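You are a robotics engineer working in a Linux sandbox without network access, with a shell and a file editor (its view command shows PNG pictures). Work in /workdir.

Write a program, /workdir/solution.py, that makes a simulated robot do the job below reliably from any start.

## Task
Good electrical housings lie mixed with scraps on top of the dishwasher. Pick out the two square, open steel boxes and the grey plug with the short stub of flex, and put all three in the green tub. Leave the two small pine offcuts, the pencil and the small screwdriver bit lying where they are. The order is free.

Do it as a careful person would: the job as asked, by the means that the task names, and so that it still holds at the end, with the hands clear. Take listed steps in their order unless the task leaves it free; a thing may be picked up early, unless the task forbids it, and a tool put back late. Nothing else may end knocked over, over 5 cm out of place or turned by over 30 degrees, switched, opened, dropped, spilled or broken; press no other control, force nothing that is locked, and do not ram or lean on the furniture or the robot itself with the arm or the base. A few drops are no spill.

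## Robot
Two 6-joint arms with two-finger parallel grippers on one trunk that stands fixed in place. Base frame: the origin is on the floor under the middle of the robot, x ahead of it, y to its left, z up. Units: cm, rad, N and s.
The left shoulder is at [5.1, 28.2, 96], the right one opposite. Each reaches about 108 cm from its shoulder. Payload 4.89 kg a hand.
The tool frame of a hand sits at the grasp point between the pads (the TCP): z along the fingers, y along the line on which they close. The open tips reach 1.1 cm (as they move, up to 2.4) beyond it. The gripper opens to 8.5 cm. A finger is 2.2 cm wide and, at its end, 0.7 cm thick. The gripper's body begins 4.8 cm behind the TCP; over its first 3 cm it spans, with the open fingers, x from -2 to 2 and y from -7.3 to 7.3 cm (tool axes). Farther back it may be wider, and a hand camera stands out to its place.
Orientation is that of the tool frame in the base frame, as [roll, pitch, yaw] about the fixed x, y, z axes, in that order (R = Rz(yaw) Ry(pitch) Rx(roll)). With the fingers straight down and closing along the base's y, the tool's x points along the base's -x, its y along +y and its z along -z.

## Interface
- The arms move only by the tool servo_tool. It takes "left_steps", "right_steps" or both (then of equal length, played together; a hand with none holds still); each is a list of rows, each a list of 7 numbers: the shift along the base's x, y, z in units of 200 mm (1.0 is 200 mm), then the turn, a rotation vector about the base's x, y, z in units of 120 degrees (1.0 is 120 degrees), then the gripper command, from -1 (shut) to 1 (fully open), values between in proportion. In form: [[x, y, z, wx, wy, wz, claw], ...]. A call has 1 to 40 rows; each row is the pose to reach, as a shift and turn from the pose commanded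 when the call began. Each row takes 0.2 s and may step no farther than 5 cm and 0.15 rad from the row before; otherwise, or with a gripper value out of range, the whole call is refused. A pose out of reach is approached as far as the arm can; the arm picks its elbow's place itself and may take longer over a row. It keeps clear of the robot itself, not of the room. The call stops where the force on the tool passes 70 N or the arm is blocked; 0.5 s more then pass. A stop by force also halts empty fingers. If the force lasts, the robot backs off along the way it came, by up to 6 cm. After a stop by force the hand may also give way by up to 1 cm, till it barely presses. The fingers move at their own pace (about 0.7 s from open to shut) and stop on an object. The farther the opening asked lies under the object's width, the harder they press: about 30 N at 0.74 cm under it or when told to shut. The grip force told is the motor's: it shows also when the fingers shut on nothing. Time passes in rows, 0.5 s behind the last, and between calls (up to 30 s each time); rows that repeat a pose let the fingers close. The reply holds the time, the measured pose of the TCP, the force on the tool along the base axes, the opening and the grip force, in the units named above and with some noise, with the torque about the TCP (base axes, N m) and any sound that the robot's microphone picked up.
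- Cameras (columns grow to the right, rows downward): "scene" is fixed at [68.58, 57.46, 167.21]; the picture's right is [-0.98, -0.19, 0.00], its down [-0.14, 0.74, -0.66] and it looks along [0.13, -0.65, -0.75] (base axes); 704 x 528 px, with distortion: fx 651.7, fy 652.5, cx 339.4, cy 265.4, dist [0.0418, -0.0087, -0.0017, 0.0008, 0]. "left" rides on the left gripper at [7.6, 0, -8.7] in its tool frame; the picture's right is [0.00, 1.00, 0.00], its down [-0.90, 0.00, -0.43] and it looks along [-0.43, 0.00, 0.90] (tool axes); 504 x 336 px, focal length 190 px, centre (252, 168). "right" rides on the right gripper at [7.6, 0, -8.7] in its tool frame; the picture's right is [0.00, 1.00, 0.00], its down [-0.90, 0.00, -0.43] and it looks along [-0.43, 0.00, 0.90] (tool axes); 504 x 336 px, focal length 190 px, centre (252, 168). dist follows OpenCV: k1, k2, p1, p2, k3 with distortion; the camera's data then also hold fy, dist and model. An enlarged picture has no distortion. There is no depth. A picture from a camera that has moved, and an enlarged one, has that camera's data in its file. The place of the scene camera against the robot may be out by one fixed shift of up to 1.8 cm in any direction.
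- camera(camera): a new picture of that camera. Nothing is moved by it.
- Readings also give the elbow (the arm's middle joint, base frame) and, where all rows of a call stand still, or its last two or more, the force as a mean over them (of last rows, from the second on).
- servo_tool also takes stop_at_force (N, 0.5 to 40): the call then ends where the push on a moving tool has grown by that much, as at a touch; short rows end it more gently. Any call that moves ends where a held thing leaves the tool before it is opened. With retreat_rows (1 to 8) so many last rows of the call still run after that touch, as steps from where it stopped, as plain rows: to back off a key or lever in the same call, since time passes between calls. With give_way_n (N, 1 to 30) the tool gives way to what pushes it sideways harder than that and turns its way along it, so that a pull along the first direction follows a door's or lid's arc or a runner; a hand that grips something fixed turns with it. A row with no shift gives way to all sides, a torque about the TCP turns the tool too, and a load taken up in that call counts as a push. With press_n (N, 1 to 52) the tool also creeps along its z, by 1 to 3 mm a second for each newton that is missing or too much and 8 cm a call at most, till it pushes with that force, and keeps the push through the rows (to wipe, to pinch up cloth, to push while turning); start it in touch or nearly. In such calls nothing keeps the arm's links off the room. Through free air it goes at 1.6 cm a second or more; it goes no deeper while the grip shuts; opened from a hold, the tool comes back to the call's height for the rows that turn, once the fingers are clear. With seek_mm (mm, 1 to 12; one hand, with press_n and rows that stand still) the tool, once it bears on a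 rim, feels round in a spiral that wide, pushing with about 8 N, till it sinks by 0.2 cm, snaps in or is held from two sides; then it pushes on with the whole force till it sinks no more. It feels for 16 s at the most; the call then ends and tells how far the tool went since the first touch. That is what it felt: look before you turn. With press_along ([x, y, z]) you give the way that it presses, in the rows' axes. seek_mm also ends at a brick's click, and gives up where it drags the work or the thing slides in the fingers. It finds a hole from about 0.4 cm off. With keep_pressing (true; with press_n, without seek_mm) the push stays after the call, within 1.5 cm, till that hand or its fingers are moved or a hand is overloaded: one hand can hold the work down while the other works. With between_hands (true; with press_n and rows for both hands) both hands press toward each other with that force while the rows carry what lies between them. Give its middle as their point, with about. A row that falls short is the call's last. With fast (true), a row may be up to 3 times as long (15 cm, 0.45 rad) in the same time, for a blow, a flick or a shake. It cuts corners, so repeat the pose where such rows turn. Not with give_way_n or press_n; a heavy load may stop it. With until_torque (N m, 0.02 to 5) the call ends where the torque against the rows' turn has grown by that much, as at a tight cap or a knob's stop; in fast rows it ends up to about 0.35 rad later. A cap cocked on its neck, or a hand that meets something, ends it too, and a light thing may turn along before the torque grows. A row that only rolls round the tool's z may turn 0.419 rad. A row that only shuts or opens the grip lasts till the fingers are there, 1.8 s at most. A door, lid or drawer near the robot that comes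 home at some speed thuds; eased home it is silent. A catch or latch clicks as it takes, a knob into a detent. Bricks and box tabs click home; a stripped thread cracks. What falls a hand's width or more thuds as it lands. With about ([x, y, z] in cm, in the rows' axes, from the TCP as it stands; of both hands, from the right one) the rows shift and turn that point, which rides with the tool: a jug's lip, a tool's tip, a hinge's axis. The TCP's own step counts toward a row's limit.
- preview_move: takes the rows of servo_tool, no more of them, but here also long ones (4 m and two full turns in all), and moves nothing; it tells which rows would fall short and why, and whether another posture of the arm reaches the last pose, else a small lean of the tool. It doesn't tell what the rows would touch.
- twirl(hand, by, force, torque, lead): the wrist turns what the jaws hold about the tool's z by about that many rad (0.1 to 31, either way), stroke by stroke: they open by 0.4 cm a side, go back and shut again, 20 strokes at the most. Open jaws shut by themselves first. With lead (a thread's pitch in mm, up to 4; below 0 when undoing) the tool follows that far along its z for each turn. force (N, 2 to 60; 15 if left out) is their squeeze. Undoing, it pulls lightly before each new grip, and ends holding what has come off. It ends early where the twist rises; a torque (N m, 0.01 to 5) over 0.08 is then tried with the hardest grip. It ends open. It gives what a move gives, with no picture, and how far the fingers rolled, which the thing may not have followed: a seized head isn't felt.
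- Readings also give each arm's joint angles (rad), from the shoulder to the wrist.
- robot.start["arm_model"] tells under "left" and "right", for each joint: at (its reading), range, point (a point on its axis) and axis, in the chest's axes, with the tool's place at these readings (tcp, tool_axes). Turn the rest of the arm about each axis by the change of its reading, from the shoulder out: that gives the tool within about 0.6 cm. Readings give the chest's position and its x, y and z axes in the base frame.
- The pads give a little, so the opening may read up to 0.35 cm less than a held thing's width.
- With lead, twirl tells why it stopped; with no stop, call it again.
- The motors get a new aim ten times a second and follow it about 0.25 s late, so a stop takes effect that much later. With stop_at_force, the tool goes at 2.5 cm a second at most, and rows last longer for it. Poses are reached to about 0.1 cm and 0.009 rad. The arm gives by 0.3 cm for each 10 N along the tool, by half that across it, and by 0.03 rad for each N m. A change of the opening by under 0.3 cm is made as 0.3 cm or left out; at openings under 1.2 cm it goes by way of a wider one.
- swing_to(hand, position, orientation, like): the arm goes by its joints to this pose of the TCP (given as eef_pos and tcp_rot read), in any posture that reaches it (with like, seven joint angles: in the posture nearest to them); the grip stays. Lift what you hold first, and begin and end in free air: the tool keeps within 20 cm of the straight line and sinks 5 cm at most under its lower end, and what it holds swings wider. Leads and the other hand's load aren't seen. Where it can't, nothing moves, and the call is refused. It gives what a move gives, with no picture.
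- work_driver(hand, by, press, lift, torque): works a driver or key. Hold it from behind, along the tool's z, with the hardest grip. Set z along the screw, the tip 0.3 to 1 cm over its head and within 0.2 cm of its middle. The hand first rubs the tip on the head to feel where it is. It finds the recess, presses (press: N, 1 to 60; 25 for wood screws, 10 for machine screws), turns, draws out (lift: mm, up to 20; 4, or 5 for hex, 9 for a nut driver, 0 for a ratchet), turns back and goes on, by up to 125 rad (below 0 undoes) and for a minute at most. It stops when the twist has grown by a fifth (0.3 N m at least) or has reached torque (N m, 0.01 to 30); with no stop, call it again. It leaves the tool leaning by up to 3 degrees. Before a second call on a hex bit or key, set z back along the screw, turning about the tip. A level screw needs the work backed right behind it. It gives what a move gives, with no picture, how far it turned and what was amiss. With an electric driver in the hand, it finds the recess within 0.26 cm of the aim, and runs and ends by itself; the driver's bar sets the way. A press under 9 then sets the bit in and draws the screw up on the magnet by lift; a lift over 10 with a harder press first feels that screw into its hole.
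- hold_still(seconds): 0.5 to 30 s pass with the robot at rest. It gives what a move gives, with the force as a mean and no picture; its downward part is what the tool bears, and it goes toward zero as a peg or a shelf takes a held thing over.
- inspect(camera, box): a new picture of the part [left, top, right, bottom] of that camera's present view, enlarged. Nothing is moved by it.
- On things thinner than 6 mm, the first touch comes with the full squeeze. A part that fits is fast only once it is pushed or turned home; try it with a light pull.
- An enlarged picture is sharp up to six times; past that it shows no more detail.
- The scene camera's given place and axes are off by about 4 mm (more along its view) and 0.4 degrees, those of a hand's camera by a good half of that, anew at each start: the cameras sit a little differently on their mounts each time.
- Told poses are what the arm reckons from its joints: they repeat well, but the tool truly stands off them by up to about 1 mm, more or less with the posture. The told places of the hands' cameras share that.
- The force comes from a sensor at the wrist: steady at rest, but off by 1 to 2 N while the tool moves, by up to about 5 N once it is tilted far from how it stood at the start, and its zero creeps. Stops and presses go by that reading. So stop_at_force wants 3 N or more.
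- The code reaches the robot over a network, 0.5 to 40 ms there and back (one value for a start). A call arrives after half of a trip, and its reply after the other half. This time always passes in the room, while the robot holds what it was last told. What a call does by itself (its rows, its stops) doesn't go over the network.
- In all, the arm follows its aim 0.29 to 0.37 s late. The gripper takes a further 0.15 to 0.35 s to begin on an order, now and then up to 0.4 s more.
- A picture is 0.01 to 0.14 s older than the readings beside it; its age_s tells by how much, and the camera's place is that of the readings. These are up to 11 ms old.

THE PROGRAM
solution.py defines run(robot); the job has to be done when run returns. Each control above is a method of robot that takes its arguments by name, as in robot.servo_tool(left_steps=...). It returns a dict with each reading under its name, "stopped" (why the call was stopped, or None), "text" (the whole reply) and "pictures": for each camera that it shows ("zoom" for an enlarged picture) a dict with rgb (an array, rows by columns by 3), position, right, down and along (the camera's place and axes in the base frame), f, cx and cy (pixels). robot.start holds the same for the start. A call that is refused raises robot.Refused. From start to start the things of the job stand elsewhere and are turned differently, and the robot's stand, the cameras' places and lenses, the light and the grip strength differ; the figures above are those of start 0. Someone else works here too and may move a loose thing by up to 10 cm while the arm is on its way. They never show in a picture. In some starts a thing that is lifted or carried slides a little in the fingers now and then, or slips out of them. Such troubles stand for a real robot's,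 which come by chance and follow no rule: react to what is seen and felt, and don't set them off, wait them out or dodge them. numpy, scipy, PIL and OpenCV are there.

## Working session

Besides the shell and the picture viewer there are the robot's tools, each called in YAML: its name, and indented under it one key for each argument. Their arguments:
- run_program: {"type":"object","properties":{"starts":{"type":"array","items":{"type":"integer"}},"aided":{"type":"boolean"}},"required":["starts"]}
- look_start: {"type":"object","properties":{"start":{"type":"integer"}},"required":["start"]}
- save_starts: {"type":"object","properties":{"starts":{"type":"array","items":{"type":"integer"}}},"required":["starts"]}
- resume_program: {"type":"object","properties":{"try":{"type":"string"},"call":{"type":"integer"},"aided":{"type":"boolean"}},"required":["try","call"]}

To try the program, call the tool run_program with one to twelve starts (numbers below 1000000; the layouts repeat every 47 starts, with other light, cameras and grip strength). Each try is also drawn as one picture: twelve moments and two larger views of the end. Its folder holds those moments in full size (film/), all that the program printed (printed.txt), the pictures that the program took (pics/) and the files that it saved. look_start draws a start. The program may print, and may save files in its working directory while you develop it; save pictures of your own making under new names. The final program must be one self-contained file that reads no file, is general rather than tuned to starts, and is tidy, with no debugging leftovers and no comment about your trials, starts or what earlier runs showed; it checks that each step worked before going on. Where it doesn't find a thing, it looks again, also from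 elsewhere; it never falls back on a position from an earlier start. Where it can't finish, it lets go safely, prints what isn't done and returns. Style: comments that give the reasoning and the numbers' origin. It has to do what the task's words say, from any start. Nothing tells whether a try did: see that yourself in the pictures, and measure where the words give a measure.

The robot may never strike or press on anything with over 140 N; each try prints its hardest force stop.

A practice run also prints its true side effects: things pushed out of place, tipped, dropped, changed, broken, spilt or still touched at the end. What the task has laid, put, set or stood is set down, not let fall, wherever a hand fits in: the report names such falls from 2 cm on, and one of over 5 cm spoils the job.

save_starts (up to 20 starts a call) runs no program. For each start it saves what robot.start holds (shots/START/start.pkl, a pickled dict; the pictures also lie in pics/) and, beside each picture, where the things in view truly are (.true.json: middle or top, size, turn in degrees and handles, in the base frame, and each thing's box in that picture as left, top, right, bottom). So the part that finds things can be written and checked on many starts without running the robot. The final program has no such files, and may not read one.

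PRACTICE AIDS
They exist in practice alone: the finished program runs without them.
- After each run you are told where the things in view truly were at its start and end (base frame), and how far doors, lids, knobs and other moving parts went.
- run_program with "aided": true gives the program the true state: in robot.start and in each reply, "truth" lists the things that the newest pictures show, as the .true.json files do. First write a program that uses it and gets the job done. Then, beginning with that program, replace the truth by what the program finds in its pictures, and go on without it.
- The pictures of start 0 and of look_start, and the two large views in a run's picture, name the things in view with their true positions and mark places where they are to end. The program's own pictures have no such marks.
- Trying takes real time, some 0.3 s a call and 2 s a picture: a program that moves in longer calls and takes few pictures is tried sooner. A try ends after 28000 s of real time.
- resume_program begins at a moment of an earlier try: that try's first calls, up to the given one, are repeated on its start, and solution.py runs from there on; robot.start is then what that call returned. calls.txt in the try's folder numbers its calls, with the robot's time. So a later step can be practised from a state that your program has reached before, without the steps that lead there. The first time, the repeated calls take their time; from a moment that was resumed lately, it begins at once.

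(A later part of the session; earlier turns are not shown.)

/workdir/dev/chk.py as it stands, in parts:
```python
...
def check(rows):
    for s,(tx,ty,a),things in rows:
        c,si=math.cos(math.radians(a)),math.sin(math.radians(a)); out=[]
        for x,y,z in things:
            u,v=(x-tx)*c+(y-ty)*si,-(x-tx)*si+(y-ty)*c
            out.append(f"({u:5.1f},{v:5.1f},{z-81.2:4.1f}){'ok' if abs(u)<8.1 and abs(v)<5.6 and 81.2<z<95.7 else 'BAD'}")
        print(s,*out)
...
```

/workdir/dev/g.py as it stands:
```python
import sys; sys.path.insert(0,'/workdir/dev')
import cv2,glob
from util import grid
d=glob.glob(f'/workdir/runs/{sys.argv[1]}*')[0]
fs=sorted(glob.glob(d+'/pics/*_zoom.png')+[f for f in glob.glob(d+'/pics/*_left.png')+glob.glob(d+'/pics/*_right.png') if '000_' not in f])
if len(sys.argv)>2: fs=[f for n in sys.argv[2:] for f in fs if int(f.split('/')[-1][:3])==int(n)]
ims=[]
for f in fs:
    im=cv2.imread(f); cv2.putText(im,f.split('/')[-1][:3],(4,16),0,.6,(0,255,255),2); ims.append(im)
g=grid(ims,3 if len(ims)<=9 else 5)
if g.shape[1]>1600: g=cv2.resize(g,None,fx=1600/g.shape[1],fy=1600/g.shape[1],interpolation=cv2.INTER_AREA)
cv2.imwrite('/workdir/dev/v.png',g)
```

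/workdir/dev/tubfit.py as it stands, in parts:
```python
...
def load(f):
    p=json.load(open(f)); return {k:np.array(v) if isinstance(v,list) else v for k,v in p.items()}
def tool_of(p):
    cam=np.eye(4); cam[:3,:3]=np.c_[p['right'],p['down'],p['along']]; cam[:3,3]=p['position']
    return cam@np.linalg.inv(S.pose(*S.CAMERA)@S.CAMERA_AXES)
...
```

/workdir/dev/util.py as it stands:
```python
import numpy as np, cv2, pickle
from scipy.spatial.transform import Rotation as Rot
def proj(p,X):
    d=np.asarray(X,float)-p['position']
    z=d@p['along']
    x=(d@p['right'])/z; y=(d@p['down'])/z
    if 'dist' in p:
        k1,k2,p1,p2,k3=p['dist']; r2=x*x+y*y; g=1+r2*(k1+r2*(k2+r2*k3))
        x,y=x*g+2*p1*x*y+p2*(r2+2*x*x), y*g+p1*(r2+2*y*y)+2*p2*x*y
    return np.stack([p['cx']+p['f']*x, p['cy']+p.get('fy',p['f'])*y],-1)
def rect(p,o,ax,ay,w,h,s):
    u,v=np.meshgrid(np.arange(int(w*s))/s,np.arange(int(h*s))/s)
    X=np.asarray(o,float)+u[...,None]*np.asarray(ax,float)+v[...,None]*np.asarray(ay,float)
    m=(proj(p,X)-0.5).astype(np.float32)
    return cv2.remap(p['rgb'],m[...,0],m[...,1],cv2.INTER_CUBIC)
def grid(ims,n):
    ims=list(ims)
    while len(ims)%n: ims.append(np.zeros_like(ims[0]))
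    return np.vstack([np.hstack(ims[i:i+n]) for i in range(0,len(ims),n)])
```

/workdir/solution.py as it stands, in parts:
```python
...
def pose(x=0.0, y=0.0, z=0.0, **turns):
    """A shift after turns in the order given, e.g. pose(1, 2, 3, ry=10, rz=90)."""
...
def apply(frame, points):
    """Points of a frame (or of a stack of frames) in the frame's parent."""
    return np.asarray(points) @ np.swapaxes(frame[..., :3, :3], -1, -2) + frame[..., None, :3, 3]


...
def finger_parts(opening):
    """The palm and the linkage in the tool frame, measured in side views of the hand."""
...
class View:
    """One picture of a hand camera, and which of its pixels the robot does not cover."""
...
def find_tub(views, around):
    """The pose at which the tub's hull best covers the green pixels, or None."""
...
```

```bash
cd /workdir && python - <<'E'
import sys; sys.dont_write_bytecode=True; sys.path.insert(0,'dev')
from chk import check
check([
(517,(103,16.9,-8),[(105.7,17.1,83.3),(101.9,17.3,86.8),(105.1,17.1,88.9)]),
(518,(93.1,9.8,91),[(93.3,5.5,83.3),(93.2,12.9,84.9),(93.5,7.1,87.8)]),
(519,(99.7,15.9,29),[(103.5,16.4,83.3),(96.2,14.5,84.9),(100.7,14.4,86.7)]),
(520,(91.9,15.1,-82),[(92.2,10.8,83.3),(91.8,18.4,84.9),(93.2,12.1,87.9)]),
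(521,(104.1,16.8,174),[(107.2,16.1,83.3),(107.8,16.4,86.8),(104.4,17,88)]),
(523,(101.4,19.7,26),[(105.4,20.8,83.3),(97.5,18.4,83.3),(100,18.5,86.3)]),
(524,(89.8,11.2,15),[(93.6,12,83.3),(93.5,11.2,86.8),(88.2,9.8,89.7)]),
(525,(94.3,14.6,-6),[(95.9,15,85.2),(88.4,14.3,85.2),(93.2,15.8,90)]),
(526,(87.2,11.6,-98),[(86,7.7,83.3),(88.4,15.1,83.3),(86.9,10.6,87.2)]),
(527,(90.5,12.9,95),[(90,16.3,83.3),(90.2,16.2,86.9),(89.7,10.6,88.7)]),
(528,(91.9,-0.4,-3),[(87.8,-1.6,85.1),(94.7,-0.7,83.3),(91.1,0.2,85.5)]),
(552,(102.4,4.1,113),[(103.9,3.4,83.3),(103.4,1.8,86.8),(103.5,3.7,89.1)])])
E
cat > dev/tubtrack.py <<'E'
import sys; sys.dont_write_bytecode=True; args=sys.argv[1:]; sys.argv=['x','solution.py']; sys.path.insert(0,'dev')
from tubfit import *
run,x,y,yaw=args[0],*map(float,args[1:]); tub=S.pose(x,y,S.TOP,rz=yaw)
for f in sorted(glob.glob(f'runs/{run}/pics/*_zoom.json')):
    p=load(f)
    if p['f']<270 and 113<p['position'][2]<125 and math.dist(p['position'][:2],(x,y))<14:
        p['rgb']=cv2.imread(f[:-5]+'.png')[...,::-1].copy(); t=tool_of(p)
        r=S.find_tub([S.View(p,[S.apply(t,k) for k in S.finger_parts(8.5)])],tub)
        print(run,f.split('/')[-1][:3],None if r is None else (r[:2,3].round(1),round((math.degrees(math.atan2(r[1,0],r[0,0]))+90)%180-90)))
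E
export OMP_NUM_THREADS=1; python -B dev/tubtrack.py 047_start525 95 16.3 0; python -B dev/tubtrack.py 047_start517 102.1 16.9 -7; python -B dev/tubtrack.py 047_start528 92.9 -0.5 -3; ls runs/047_start525/pics | grep -v json | tr '\n' ' '
```

```text
517 (  2.6,  0.6, 2.1)ok ( -1.1,  0.2, 5.6)ok (  2.1,  0.5, 7.7)ok
518 ( -4.3, -0.1, 2.1)ok (  3.1, -0.2, 3.7)ok ( -2.7, -0.4, 6.6)ok
519 (  3.6, -1.4, 2.1)ok ( -3.7,  0.5, 3.7)ok (  0.1, -1.8, 5.5)ok
520 (  4.3, -0.3, 2.1)ok ( -3.3,  0.4, 3.7)ok (  3.2,  0.9, 6.7)ok
521 ( -3.2,  0.4, 2.1)ok ( -3.7,  0.0, 5.6)ok ( -0.3, -0.2, 6.8)ok
523 (  4.1, -0.8, 2.1)ok ( -4.1,  0.5, 2.1)ok ( -1.8, -0.5, 5.1)ok
524 (  3.9, -0.2, 2.1)ok (  3.6, -1.0, 5.6)ok ( -1.9, -0.9, 8.5)ok
525 (  1.5,  0.6, 4.0)ok ( -5.8, -0.9, 4.0)ok ( -1.2,  1.1, 8.8)ok
526 (  4.0, -0.6, 2.1)ok ( -3.6,  0.7, 2.1)ok (  1.0, -0.2, 6.0)ok
527 (  3.4,  0.2, 2.1)ok (  3.3,  0.0, 5.7)ok ( -2.2,  1.0, 7.5)ok
528 ( -4.0, -1.4, 3.9)ok (  2.8, -0.2, 2.1)ok ( -0.8,  0.6, 4.3)ok
552 ( -1.2, -1.1, 2.1)ok ( -2.5, -0.0, 5.6)ok ( -0.8, -0.9, 7.9)ok
047_start525 015 (array([95.1, 16.5]), -1)
047_start525 065 (array([94.6, 14.8]), -6)
047_start525 126 (array([94.6, 14.9]), -6)
047_start525 136 (array([94.6, 14.8]), -6)
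047_start525 145 (array([94.6, 14.9]), -6)
047_start525 155 (array([94.6, 14.8]), -6)
047_start525 164 (array([94.5, 14.7]), -6)
047_start525 203 (array([94.6, 14.8]), -6)
047_start517 015 (array([101.7,  17. ]), -7)
047_start517 058 (array([102.6,  16.9]), -7)
047_start517 072 (array([102.6,  17. ]), -7)
047_start517 112 (array([102.6,  16.9]), -7)
047_start517 132 (array([102.6,  17. ]), -7)
047_start528 017 (array([92.8, -0.6]), -3)
047_start528 042 (array([92.8, -0.7]), -3)
047_start528 100 (array([92.7, -0.7]), -3)
047_start528 118 (array([91.8, -0.6]), -3)
000_left.png 000_right.png 000_scene.png 004_zoom.png 006_zoom.png 010_zoom.png 012_zoom.png 015_zoom.png 018_zoom.png 023_left.png 029_zoom.png 031_zoom.png 035_zoom.png 037_zoom.png 040_zoom.png 045_left.png 049_left.png 054_zoom.png 056_zoom.png 060_zoom.png 062_zoom.png 065_zoom.png 067_zoom.png 072_left.png 078_zoom.png 081_zoom.png 084_zoom.png 087_zoom.png 090_zoom.png 094_left.png 100_zoom.png 102_zoom.png 106_zoom.png 108_zoom.png 111_zoom.png 115_left.png 119_left.png 126_zoom.png 136_zoom.png 145_zoom.png 155_zoom.png 164_zoom.png 167_zoom.png 172_left.png 177_zoom.png 179_zoom.png 183_zoom.png 185_zoom.png 187_zoom.png 192_left.png 196_left.png 203_zoom.png 206_zoom.png 208_zoom.png 211_zoom.png 213_zoom.png 
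```

View /workdir/runs/047_start525/film.png

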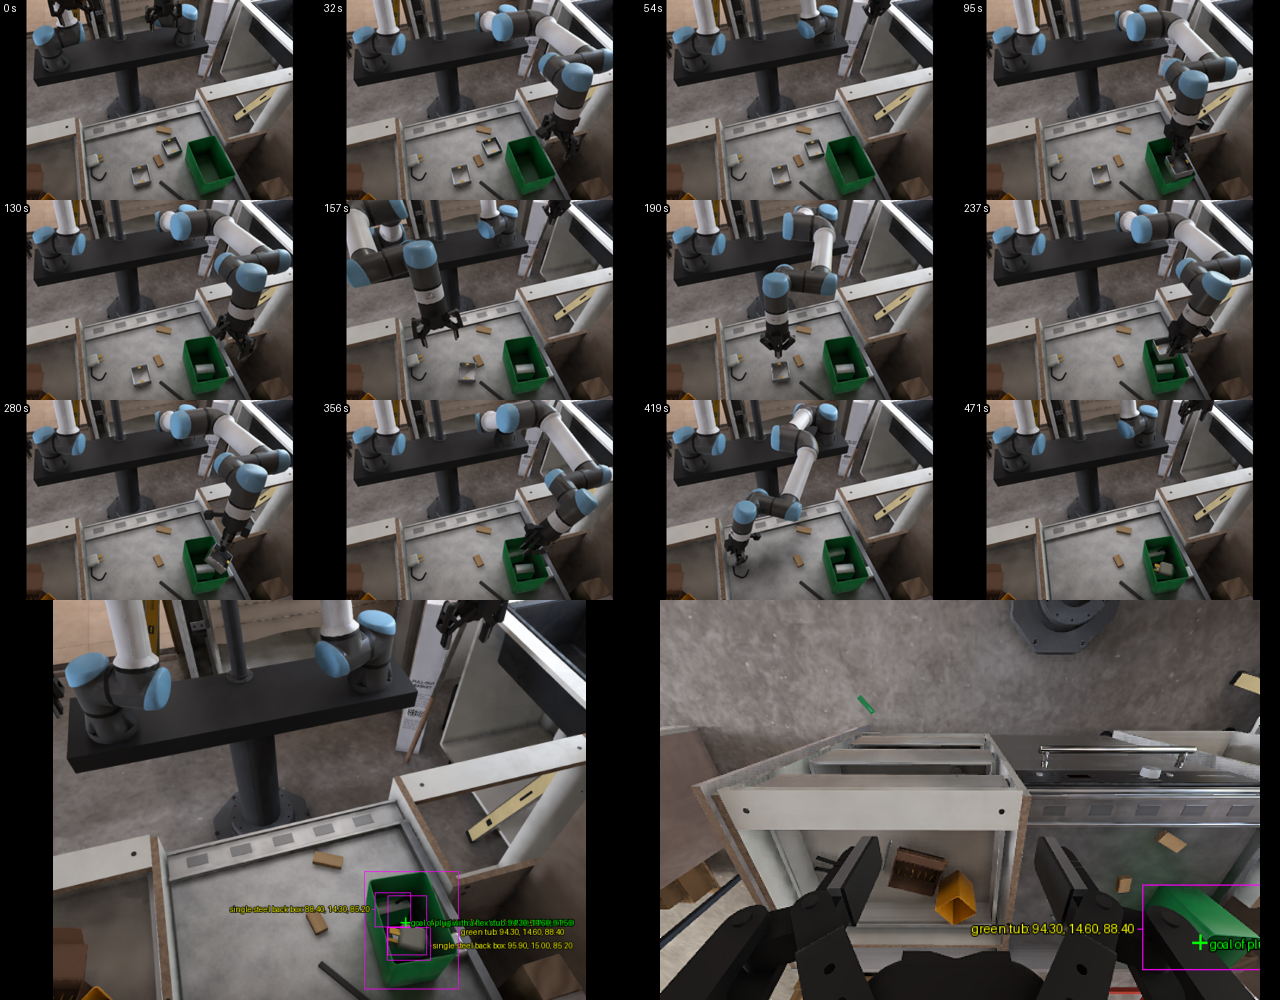

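```bash
cd /workdir && OMP_NUM_THREADS=1 python -B dev/g.py 047_start525 45 49 65 115 119 126 145 164 203; sed -n 28,46p runs/047_start525/calls.txt | tr '\n' ';'; echo; sed -n 88,142p runs/047_start525/calls.txt | tr '\n' ';'
```

```text
28 65.5 s inspect;29 67.4 s servo_tool;30 67.4 s inspect;31 80.7 s servo_tool;32 80.7 s inspect;33 82.2 s servo_tool;34 85.7 s servo_tool;35 87.5 s servo_tool;36 87.5 s camera;37 89.5 s servo_tool;38 94.9 s servo_tool;39 94.9 s camera;40 97.8 s servo_tool;41 102.1 s servo_tool;42 104.9 s servo_tool;43 104.9 s inspect;44 106.8 s servo_tool;45 106.8 s inspect;46 110.6 s servo_tool;
88 207.6 s inspect;89 222.9 s servo_tool;90 222.9 s inspect;91 224.4 s servo_tool;92 227.9 s servo_tool;93 229.7 s servo_tool;94 229.7 s camera;95 231.6 s servo_tool;96 236.9 s servo_tool;97 236.9 s camera;98 241.4 s servo_tool;99 243.3 s servo_tool;100 246.2 s servo_tool;101 251.9 s servo_tool;102 254.5 s servo_tool;103 254.6 s inspect;104 262.4 s servo_tool;105 265.3 s servo_tool;106 269.7 s servo_tool;107 271.7 s servo_tool;108 274.7 s servo_tool;109 280.4 s servo_tool;110 283.2 s servo_tool;111 283.2 s inspect;112 291.1 s servo_tool;113 293.9 s servo_tool;114 298.3 s servo_tool;115 299.7 s servo_tool;116 302.3 s servo_tool;117 308.0 s servo_tool;118 311.3 s servo_tool;119 311.3 s inspect;120 319.1 s servo_tool;121 322.0 s servo_tool;122 325.8 s servo_tool;123 328.9 s servo_tool;124 331.8 s servo_tool;125 337.5 s servo_tool;126 340.3 s servo_tool;127 340.3 s inspect;128 344.8 s servo_tool;129 347.2 s servo_tool;130 352.8 s servo_tool;131 354.1 s servo_tool;132 355.7 s servo_tool;133 358.4 s servo_tool;134 360.6 s servo_tool;135 360.7 s inspect;136 368.7 s servo_tool;137 371.2 s servo_tool;138 371.2 s inspect;139 372.8 s servo_tool;140 376.2 s servo_tool;141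 378.1 s servo_tool;142 378.1 s camera;
```

View /workdir/dev/v.png

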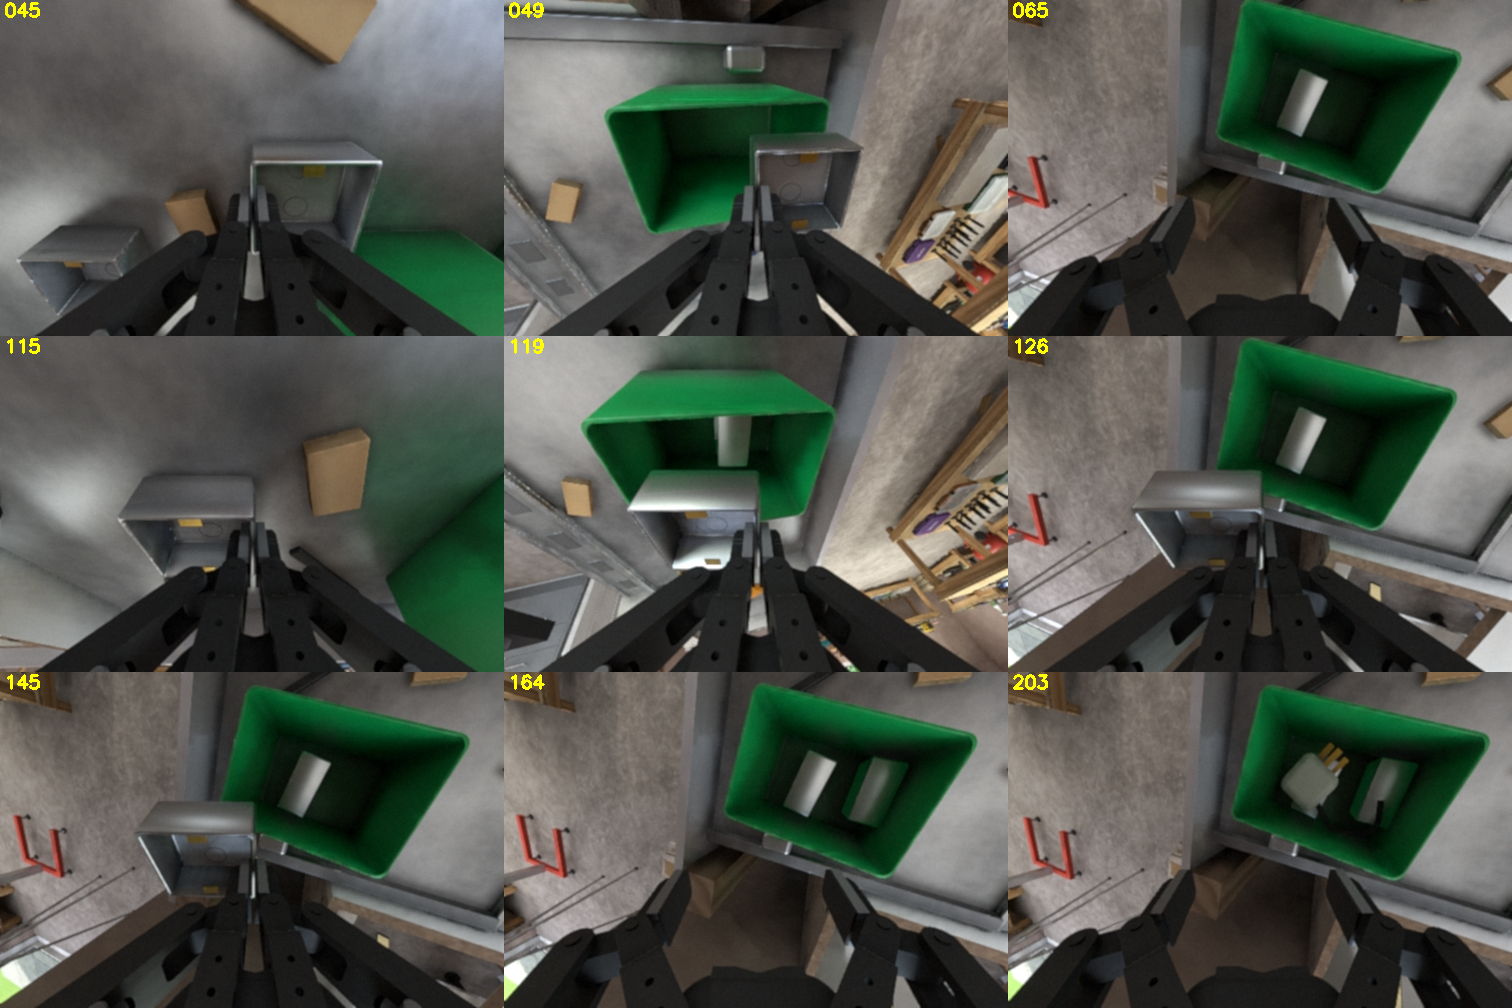

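run_program:
  starts: [529,531,533,535,537,540,542,544,547,551,557,562]
  aided: false

```text
start 529: the program ran to its end; ended at 287 s after 108 calls; force stops 0; side effects: none; picture: runs/048_start529/film.png
truly, at the start (base frame, cm): single steel back box middle [83.9, 12.7, 82.9], turned 83.0 degrees; green tub middle [105.6, 17.1, 88.4], turned 15.0 degrees; single steel back box middle [97.0, -17.9, 82.9], turned -22.0 degrees; plug with a flex stub middle [80.7, -17.4, 82.4], turned 69.0 degrees
truly, at the end (base frame, cm): single steel back box middle [109.6, 18.6, 83.3], turned -74.0 degrees; green tub middle [105.7, 17.1, 88.4], turned 15.0 degrees; single steel back box middle [107.1, 17.3, 86.8], turned -81.0 degrees; plug with a flex stub middle [106.6, 16.1, 89.7], turned -68.0 degrees
truly, parts that move: built-in dishwasher program dial turns from 0 (shut) to 240 (open) degrees: 0 at the start, 0 to 0 on the way, 0 at the end; built-in dishwasher door turns from 0 (shut) to 88 (open) degrees: -0 at the start, -0 to -0 on the way, -0 at the end; top peninsula drawer slides from 0 (shut) to 400 (open) mm: 0 at the start, 0 to 0 on the way, 0 at the end
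The box is in the tub.
Looking again, as the box slipped from the right hand.
The box is in the tub.
The plug is in the tub.
Both boxes and the plug are in the tub.

start 531: the program ran to its end; ended at 232 s after 88 calls; force stops 0; side effects: none; picture: runs/048_start531/film.png
truly, at the start (base frame, cm): single steel back box middle [80.3, 3.2, 82.9], turned -20.0 degrees; green tub middle [95.0, 10.9, 88.4], turned 0.0 degrees; single steel back box middle [91.4, -15.1, 82.9], turned -119.0 degrees; plug with a flex stub middle [75.8, -17.8, 82.4], turned 52.0 degrees
truly, at the end (base frame, cm): single steel back box middle [99.2, 10.5, 83.3], turned -91.0 degrees; green tub middle [95.0, 10.9, 88.4], turned 0.0 degrees; single steel back box middle [90.9, 11.7, 83.3], turned 87.0 degrees; plug with a flex stub middle [93.5, 10.5, 86.3], turned -85.0 degrees
truly, parts that move: built-in dishwasher program dial turns from 0 (shut) to 240 (open) degrees: 0 at the start, 0 to 0 on the way, 0 at the end
The box is in the tub.
The box is in the tub.
The plug is in the tub.
Both boxes and the plug are in the tub.

start 533: the program ran to its end; ended at 267 s after 101 calls; force stops 0; side effects: none; picture: runs/048_start533/film.png
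truly, at the start (base frame, cm): single steel back box middle [74.5, 21.2, 82.9], turned 53.0 degrees; green tub middle [100.0, 17.0, 88.4], turned 0.0 degrees; single steel back box middle [106.5, -8.3, 82.9], turned -74.0 degrees; plug with a flex stub middle [73.1, -20.5, 82.4], turned 92.0 degrees
truly, at the end (base frame, cm): single steel back box middle [103.6, 17.2, 83.3], turned -89.0 degrees; green tub middle [100.0, 17.0, 88.4], turned 0.0 degrees; single steel back box middle [96.0, 17.0, 84.9], turned 90.0 degrees; plug with a flex stub middle [100.1, 18.4, 85.7], turned -116.0 degrees
truly, parts that move: built-in dishwasher program dial turns from 0 (shut) to 240 (open) degrees: 0 at the start, 0 to 0 on the way, 0 at the end; top peninsula drawer slides from 0 (shut) to 400 (open) mm: 0 at the start, 0 to 0 on the way, 0 at the end
The box is in the tub.
The box is in the tub.
The plug is in the tub.
Both boxes and the plug are in the tub.

start 535: the program ran to its end; ended at 226 s after 87 calls; force stops 0; side effects: none; picture: runs/048_start535/film.png
truly, at the start (base frame, cm): single steel back box middle [75.0, 17.3, 82.9], turned 132.0 degrees; green tub middle [94.2, 12.3, 88.4], turned 101.0 degrees; single steel back box middle [89.7, -25.1, 82.9], turned -10.0 degrees; plug with a flex stub middle [73.5, -18.4, 82.4], turned -168.0 degrees
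truly, at the end (base frame, cm): single steel back box middle [93.7, 16.4, 83.3], turned -172.0 degrees; green tub middle [94.2, 12.3, 88.4], turned 101.0 degrees; single steel back box middle [94.6, 9.1, 84.9], turned 8.0 degrees; plug with a flex stub middle [94.1, 9.9, 88.7], turned -163.0 degrees
truly, parts that move: built-in dishwasher program dial turns from 0 (shut) to 240 (open) degrees: 0 at the start, 0 to 0 on the way, 0 at the end; top peninsula drawer slides from 0 (shut) to 400 (open) mm: 0 at the start, 0 to 0 on the way, 0 at the end
The box is in the tub.
The box is in the tub.
The plug is in the tub.
Both boxes and the plug are in the tub.

start 537: the program ran to its end; ended at 197 s after 79 calls; force stops 0; side effects: none; picture: runs/048_start537/film.png
truly, at the start (base frame, cm): single steel back box middle [76.8, 22.3, 82.9], turned -99.0 degrees; green tub middle [95.0, 17.4, 88.4], turned 0.0 degrees; single steel back box middle [74.2, -25.2, 82.9], turned -155.0 degrees; plug with a flex stub middle [76.3, -6.7, 82.4], turned -180.0 degrees
truly, at the end (base frame, cm): single steel back box middle [91.5, 17.9, 83.3], turned 90.0 degrees; green tub middle [95.0, 17.4, 88.4], turned 0.0 degrees; single steel back box middle [91.4, 17.4, 86.8], turned 91.0 degrees; plug with a flex stub middle [95.6, 19.3, 86.2], turned -110.0 degrees
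truly, parts that move: built-in dishwasher program dial turns from 0 (shut) to 240 (open) degrees: 0 at the start, 0 to 0 on the way, 0 at the end; top peninsula drawer slides from 0 (shut) to 400 (open) mm: 0 at the start, 0 to 0 on the way, 0 at the end; built-in dishwasher door turns from 0 (shut) to 88 (open) degrees: -0 at the start, -0 to -0 on the way, -0 at the end
The box is in the tub.
The box is in the tub.
The plug is in the tub.
Both boxes and the plug are in the tub.

start 540: the program ran to its end; ended at 200 s after 77 calls; force stops 0; side effects: none; picture: runs/048_start540/film.png
truly, at the start (base frame, cm): single steel back box middle [74.3, 19.7, 82.9], turned -121.0 degrees; green tub middle [92.2, 15.2, 88.4], turned -177.0 degrees; single steel back box middle [86.7, -22.1, 82.9], turned -6.0 degrees; plug with a flex stub middle [74.6, -21.9, 82.4], turned -67.0 degrees
truly, at the end (base frame, cm): single steel back box middle [88.4, 15.9, 83.3], turned 92.0 degrees; green tub middle [92.2, 15.2, 88.4], turned -177.0 degrees; single steel back box middle [88.3, 14.5, 86.8], turned -86.0 degrees; plug with a flex stub middle [92.5, 17.0, 86.2], turned -101.0 degrees
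truly, parts that move: built-in dishwasher program dial turns from 0 (shut) to 240 (open) degrees: 0 at the start, 0 to 0 on the way, 0 at the end; top peninsula drawer slides from 0 (shut) to 400 (open) mm: 0 at the start, 0 to 0 on the way, 0 at the end
The box is in the tub.
The box is in the tub.
The plug is in the tub.
Both boxes and the plug are in the tub.

start 542: the program ran to its end; ended at 197 s after 74 calls; force stops 0; side effects: none; picture: runs/048_start542/film.png
truly, at the start (base frame, cm): single steel back box middle [75.5, 16.0, 82.9], turned -95.0 degrees; green tub middle [104.8, 18.2, 88.4], turned -94.0 degrees; single steel back box middle [85.2, 4.2, 82.9], turned 174.0 degrees; plug with a flex stub middle [71.4, -16.3, 82.4], turned 7.0 degrees
truly, at the end (base frame, cm): single steel back box middle [106.7, 20.3, 83.3], turned -2.0 degrees; green tub middle [105.0, 18.2, 88.4], turned -94.0 degrees; single steel back box middle [105.4, 14.2, 85.2], turned 178.0 degrees; plug with a flex stub middle [105.8, 18.3, 88.4], turned -3.0 degrees
truly, parts that move: built-in dishwasher program dial turns from 0 (shut) to 240 (open) degrees: 0 at the start, 0 to 0 on the way, 0 at the end; built-in dishwasher door turns from 0 (shut) to 88 (open) degrees: -0 at the start, -0 to -0 on the way, -0 at the end
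The box is in the tub.
The box is in the tub.
The plug is in the tub.
Both boxes and the plug are in the tub.

start 544: the program ran to its end; ended at 367 s after 135 calls; force stops 0; side effects: none; picture: runs/048_start544/film.png
truly, at the start (base frame, cm): single steel back box middle [81.5, 6.5, 82.9], turned 47.0 degrees; green tub middle [100.2, 10.4, 88.4], turned 84.0 degrees; single steel back box middle [92.3, -26.2, 82.9], turned 111.0 degrees; plug with a flex stub middle [79.3, -22.9, 82.4], turned 128.0 degrees
truly, at the end (base frame, cm): single steel back box middle [101.6, 7.7, 83.3], turned -11.0 degrees; green tub middle [100.4, 10.4, 88.4], turned 84.0 degrees; single steel back box middle [100.6, 9.1, 86.8], turned 172.0 degrees; plug with a flex stub middle [101.0, 12.2, 89.0], turned 172.0 degrees
truly, parts that move: built-in dishwasher program dial turns from 0 (shut) to 240 (open) degrees: 0 at the start, 0 to 0 on the way, 0 at the end; built-in dishwasher door turns from 0 (shut) to 88 (open) degrees: -0 at the start, -0 to -0 on the way, -0 at the end; top peninsula drawer slides from 0 (shut) to 400 (open) mm: 0 at the start, 0 to 0 on the way, 0 at the end
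Looking again, as the fingers did not close on the box as planned.
Looking again, as the box slipped from the left hand.
The box is in the tub.
The box is in the tub.
The plug is in the tub.
Both boxes and the plug are in the tub.

start 547: the program ran to its end; ended at 237 s after 91 calls; force stops 0; side effects: none; picture: runs/048_start547/film.png
truly, at the start (base frame, cm): single steel back box middle [79.3, 5.8, 82.9], turned 0.0 degrees; green tub middle [95.0, 12.7, 88.4], turned 0.0 degrees; single steel back box middle [83.0, -21.3, 82.9], turned -162.0 degrees; plug with a flex stub middle [72.2, -21.4, 82.4], turned -14.0 degrees
truly, at the end (base frame, cm): single steel back box middle [96.3, 12.3, 83.3], turned -89.0 degrees; green tub middle [92.0, 12.0, 88.4], turned 0.0 degrees; single steel back box middle [87.9, 11.8, 83.3], turned 89.0 degrees; plug with a flex stub middle [90.3, 11.1, 86.3], turned -76.0 degrees
truly, parts that move: built-in dishwasher program dial turns from 0 (shut) to 240 (open) degrees: 0 at the start, 0 to 0 on the way, 0 at the end; built-in dishwasher door turns from 0 (shut) to 88 (open) degrees: -0 at the start, -0 to -0 on the way, -0 at the end
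Looking again, as the fingers met something on the way to the box.
The box is in the tub.
The box is in the tub.
The plug is in the tub.
Both boxes and the plug are in the tub.

start 551: the program ran to its end; ended at 202 s after 76 calls; force stops 0; side effects: none; picture: runs/048_start551/film.png
truly, at the start (base frame, cm): single steel back box middle [80.9, 12.8, 82.9], turned -22.0 degrees; green tub middle [100.4, 14.9, 88.4], turned 13.0 degrees; single steel back box middle [93.4, -14.6, 82.9], turned 164.0 degrees; plug with a flex stub middle [79.4, -14.7, 82.4], turned 16.0 degrees
truly, at the end (base frame, cm): single steel back box middle [104.5, 15.5, 83.3], turned 102.0 degrees; green tub middle [100.4, 14.9, 88.4], turned 13.0 degrees; single steel back box middle [97.0, 14.3, 83.3], turned 101.0 degrees; plug with a flex stub middle [100.1, 14.7, 86.2], turned -75.0 degrees
truly, parts that move: built-in dishwasher program dial turns from 0 (shut) to 240 (open) degrees: 0 at the start, 0 to 0 on the way, 0 at the end; built-in dishwasher door turns from 0 (shut) to 88 (open) degrees: -0 at the start, -0 to -0 on the way, -0 at the end
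The box is in the tub.
The box is in the tub.
The plug is in the tub.
Both boxes and the plug are in the tub.

start 557: the program ran to its end; ended at 314 s after 121 calls; force stops 0; side effects: none; picture: runs/048_start557/film.png
truly, at the start (base frame, cm): single steel back box middle [85.1, 14.8, 82.9], turned -121.0 degrees; green tub middle [106.9, 12.2, 88.4], turned 9.0 degrees; single steel back box middle [102.5, -13.5, 82.9], turned -102.0 degrees; plug with a flex stub middle [78.7, -23.0, 82.4], turned -176.0 degrees
truly, at the end (base frame, cm): single steel back box middle [105.2, 12.5, 83.3], turned 92.0 degrees; green tub middle [101.5, 11.9, 88.4], turned 8.0 degrees; single steel back box middle [101.9, 13.0, 86.8], turned 101.0 degrees; plug with a flex stub middle [102.2, 11.9, 89.7], turned -76.0 degrees
truly, parts that move: built-in dishwasher program dial turns from 0 (shut) to 240 (open) degrees: 0 at the start, 0 to 0 on the way, 0 at the end; top peninsula drawer slides from 0 (shut) to 400 (open) mm: 0 at the start, 0 to 0 on the way, 0 at the end; built-in dishwasher door turns from 0 (shut) to 88 (open) degrees: -0 at the start, -0 to -0 on the way, -0 at the end
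The box is in the tub.
Looking again, as the box slipped from the right hand.
The box is in the tub.
The plug is in the tub.
Both boxes and the plug are in the tub.

start 562: the program ran to its end; ended at 224 s after 88 calls; force stops 0; side effects: none; picture: runs/048_start562/film.png
truly, at the start (base frame, cm): single steel back box middle [78.7, 16.1, 82.9], turned -64.0 degrees; green tub middle [98.1, 16.7, 88.4], turned -43.0 degrees; single steel back box middle [84.6, -19.7, 82.9], turned 110.0 degrees; plug with a flex stub middle [71.7, -17.4, 82.4], turned 175.0 degrees; pine offcut middle [71.0, 3.4, 81.9], turned 60.0 degrees
truly, at the end (base frame, cm): green tub middle [98.1, 16.7, 88.4], turned -43.0 degrees; single steel back box middle [95.0, 19.8, 86.8], turned -134.0 degrees; plug with a flex stub middle [99.9, 17.1, 86.2], turned -161.0 degrees
truly, parts that move: built-in dishwasher program dial turns from 0 (shut) to 240 (open) degrees: 0 at the start, 0 to 0 on the way, 0 at the end; built-in dishwasher door turns from 0 (shut) to 88 (open) degrees: -0 at the start, -0 to -0 on the way, -0 at the end; top peninsula drawer slides from 0 (shut) to 400 (open) mm: 0 at the start, 0 to 0 on the way, 0 at the end
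The box is in the tub.
The box is in the tub.
The plug is in the tub.
Both boxes and the plug are in the tub.
```

```bash
cd /workdir && export OMP_NUM_THREADS=1 && python - <<'E'
import sys; sys.dont_write_bytecode=True; sys.path.insert(0,'dev')
from chk import check
check([
(529,(105.7,17.1,15),[(109.6,18.6,83.3),(107.1,17.3,86.8),(106.6,16.1,89.7)]),
(531,(95,10.9,0),[(99.2,10.5,83.3),(90.9,11.7,83.3),(93.5,10.5,86.3)]),
(533,(100,17,0),[(103.6,17.2,83.3),(96,17,84.9),(100.1,18.4,85.7)]),
(535,(94.2,12.3,101),[(93.7,16.4,83.3),(94.6,9.1,84.9),(94.1,9.9,88.7)]),
(537,(95,17.4,0),[(91.5,17.9,83.3),(91.4,17.4,86.8),(95.6,19.3,86.2)]),
(540,(92.2,15.2,-177),[(88.4,15.9,83.3),(88.3,14.5,86.8),(92.5,17,86.2)]),
(542,(105,18.2,-94),[(106.7,20.3,83.3),(105.4,14.2,85.2),(105.8,18.3,88.4)]),
(544,(100.4,10.4,84),[(101.6,7.7,83.3),(100.6,9.1,86.8),(101,12.2,89)]),
(547,(92,12,0),[(96.3,12.3,83.3),(87.9,11.8,83.3),(90.3,11.1,86.3)]),
(551,(100.4,14.9,13),[(104.5,15.5,83.3),(97,14.3,83.3),(100.1,14.7,86.2)]),
(557,(101.5,11.9,8),[(105.2,12.5,83.3),(101.9,13,86.8),(102.2,11.9,89.7)]),
(562,(98.1,16.7,-43),[(95,19.8,86.8),(99.9,17.1,86.2)])])
E
python -B dev/tubtrack.py 048_start562 98.1 16.7 -43 | tee dev/t562.txt; python -B dev/tubtrack.py 048_start547 95 12.7 0;  python -B dev/tubtrack.py 048_start557 104 12 9
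python -B dev/g.py 048_start562 $(awk '{print $2}' dev/t562.txt); cp dev/v.png dev/v562.png
python -B dev/g.py 048_start547 $(seq 12 45); cp dev/v.png dev/v547.png
md5sum solution.py runs/04[78]_start*/solution.py | cut -c1-32 | sort | uniq -c
cat runs/04[78]_start*/printed.txt | grep -i "looking again\|not done\|withdraw" | sort | uniq -c
for k in slipped "did not close\|met something"; do echo "$k: $(grep -l "$k" runs/04[78]_start*/printed.txt | wc -l) tries"; done
```

```text
529 (  4.2,  0.4, 2.1)ok (  1.4, -0.2, 5.6)ok (  0.6, -1.2, 8.5)ok
531 (  4.2, -0.4, 2.1)ok ( -4.1,  0.8, 2.1)ok ( -1.5, -0.4, 5.1)ok
533 (  3.6,  0.2, 2.1)ok ( -4.0,  0.0, 3.7)ok (  0.1,  1.4, 4.5)ok
535 (  4.1, -0.3, 2.1)ok ( -3.2,  0.2, 3.7)ok ( -2.3,  0.6, 7.5)ok
537 ( -3.5,  0.5, 2.1)ok ( -3.6,  0.0, 5.6)ok (  0.6,  1.9, 5.0)ok
540 (  3.8, -0.9, 2.1)ok (  3.9,  0.5, 5.6)ok ( -0.4, -1.8, 5.0)ok
542 ( -2.2,  1.5, 2.1)ok (  4.0,  0.7, 4.0)ok ( -0.2,  0.8, 7.2)ok
544 ( -2.6, -1.5, 2.1)ok ( -1.3, -0.3, 5.6)ok (  1.9, -0.4, 7.8)ok
547 (  4.3,  0.3, 2.1)ok ( -4.1, -0.2, 2.1)ok ( -1.7, -0.9, 5.1)ok
551 (  4.1, -0.3, 2.1)ok ( -3.4,  0.2, 2.1)ok ( -0.3, -0.1, 5.0)ok
557 (  3.7,  0.1, 2.1)ok (  0.5,  1.0, 5.6)ok (  0.7, -0.1, 8.5)ok
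562 ( -4.4,  0.2, 5.6)ok (  1.0,  1.5, 5.0)ok
048_start562 015 (array([98.1, 16.7]), -43)
048_start562 039 (array([98.1, 16.6]), -43)
048_start562 063 (array([98.1, 16.7]), -43)
048_start562 098 (array([98.1, 16.6]), -43)
048_start547 015 (array([94.9, 12.9]), 0)
048_start547 058 (array([92.4, 11.8]), 1)
048_start547 079 (array([92.4, 11.8]), 2)
048_start547 101 (array([92.4, 11.7]), 1)
048_start557 015 (array([103.2,  12.3]), 8)
048_start557 017 (array([101.9,  12.2]), 8)
048_start557 042 (array([102. ,  12.3]), 8)
048_start557 103 (array([102. ,  12.3]), 8)
048_start557 138 (array([102.1,  12.3]), 8)
     25 764ad8ff82c630a1f567cdc7cfb5f0d9
      5 Looking again, as the box slipped from the left hand.
      4 Looking again, as the box slipped from the right hand.
      4 Looking again, as the fingers did not close on the box as planned.
      1 Looking again, as the fingers met something on the way to the box.
      3 Looking again, as the plug slipped from the left hand.
      1 Looking again, as the tub seems to have been moved.
slipped: 7 tries
did not close\|met something: 5 tries
```

View /workdir/dev/v562.png

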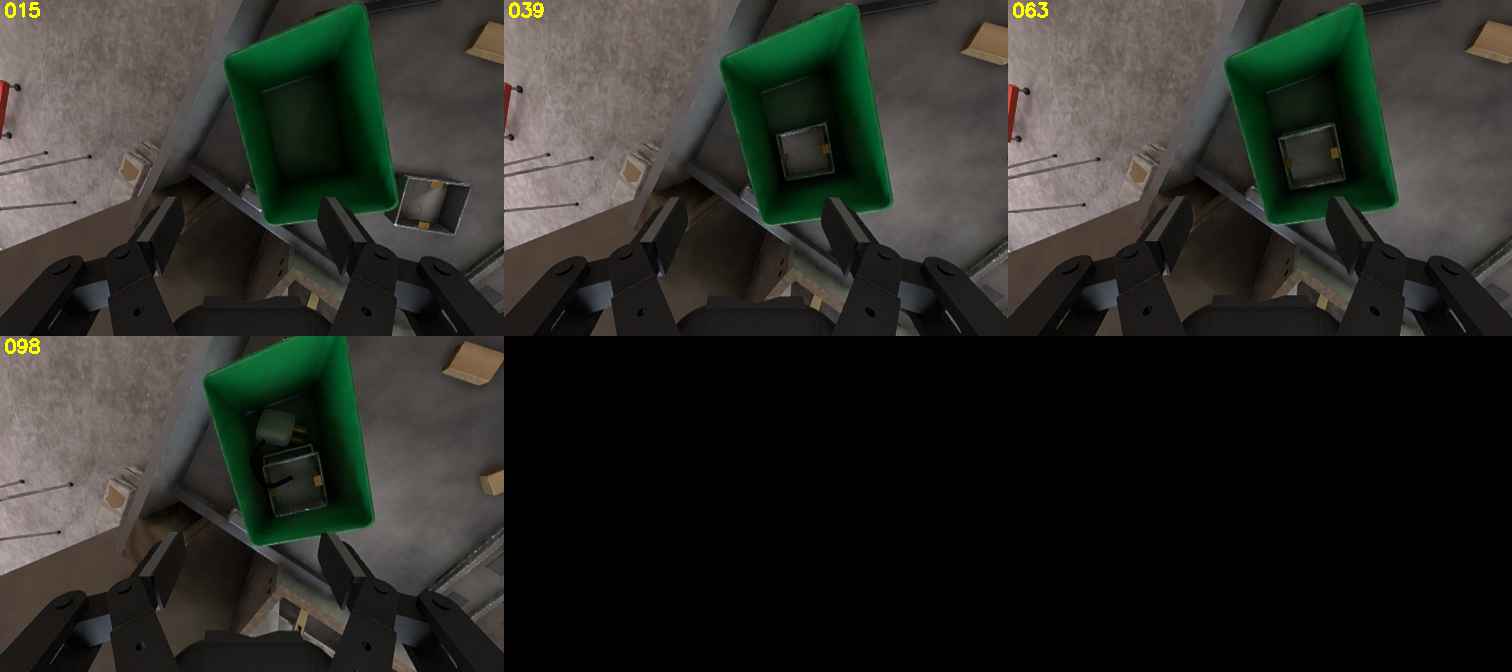

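View /workdir/dev/v547.png

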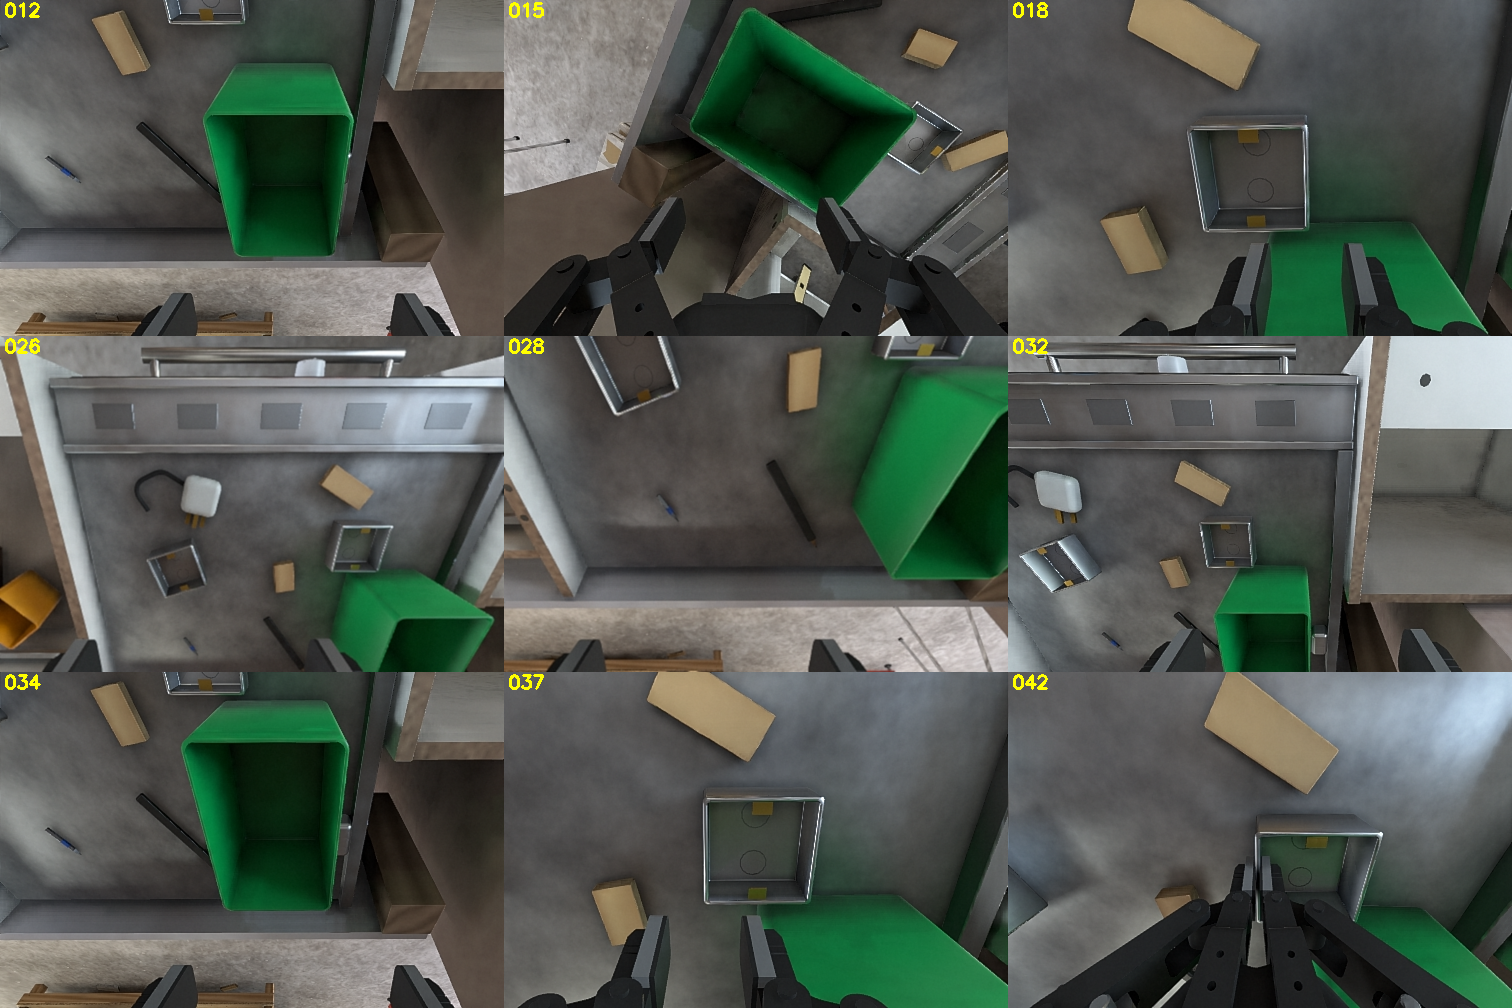

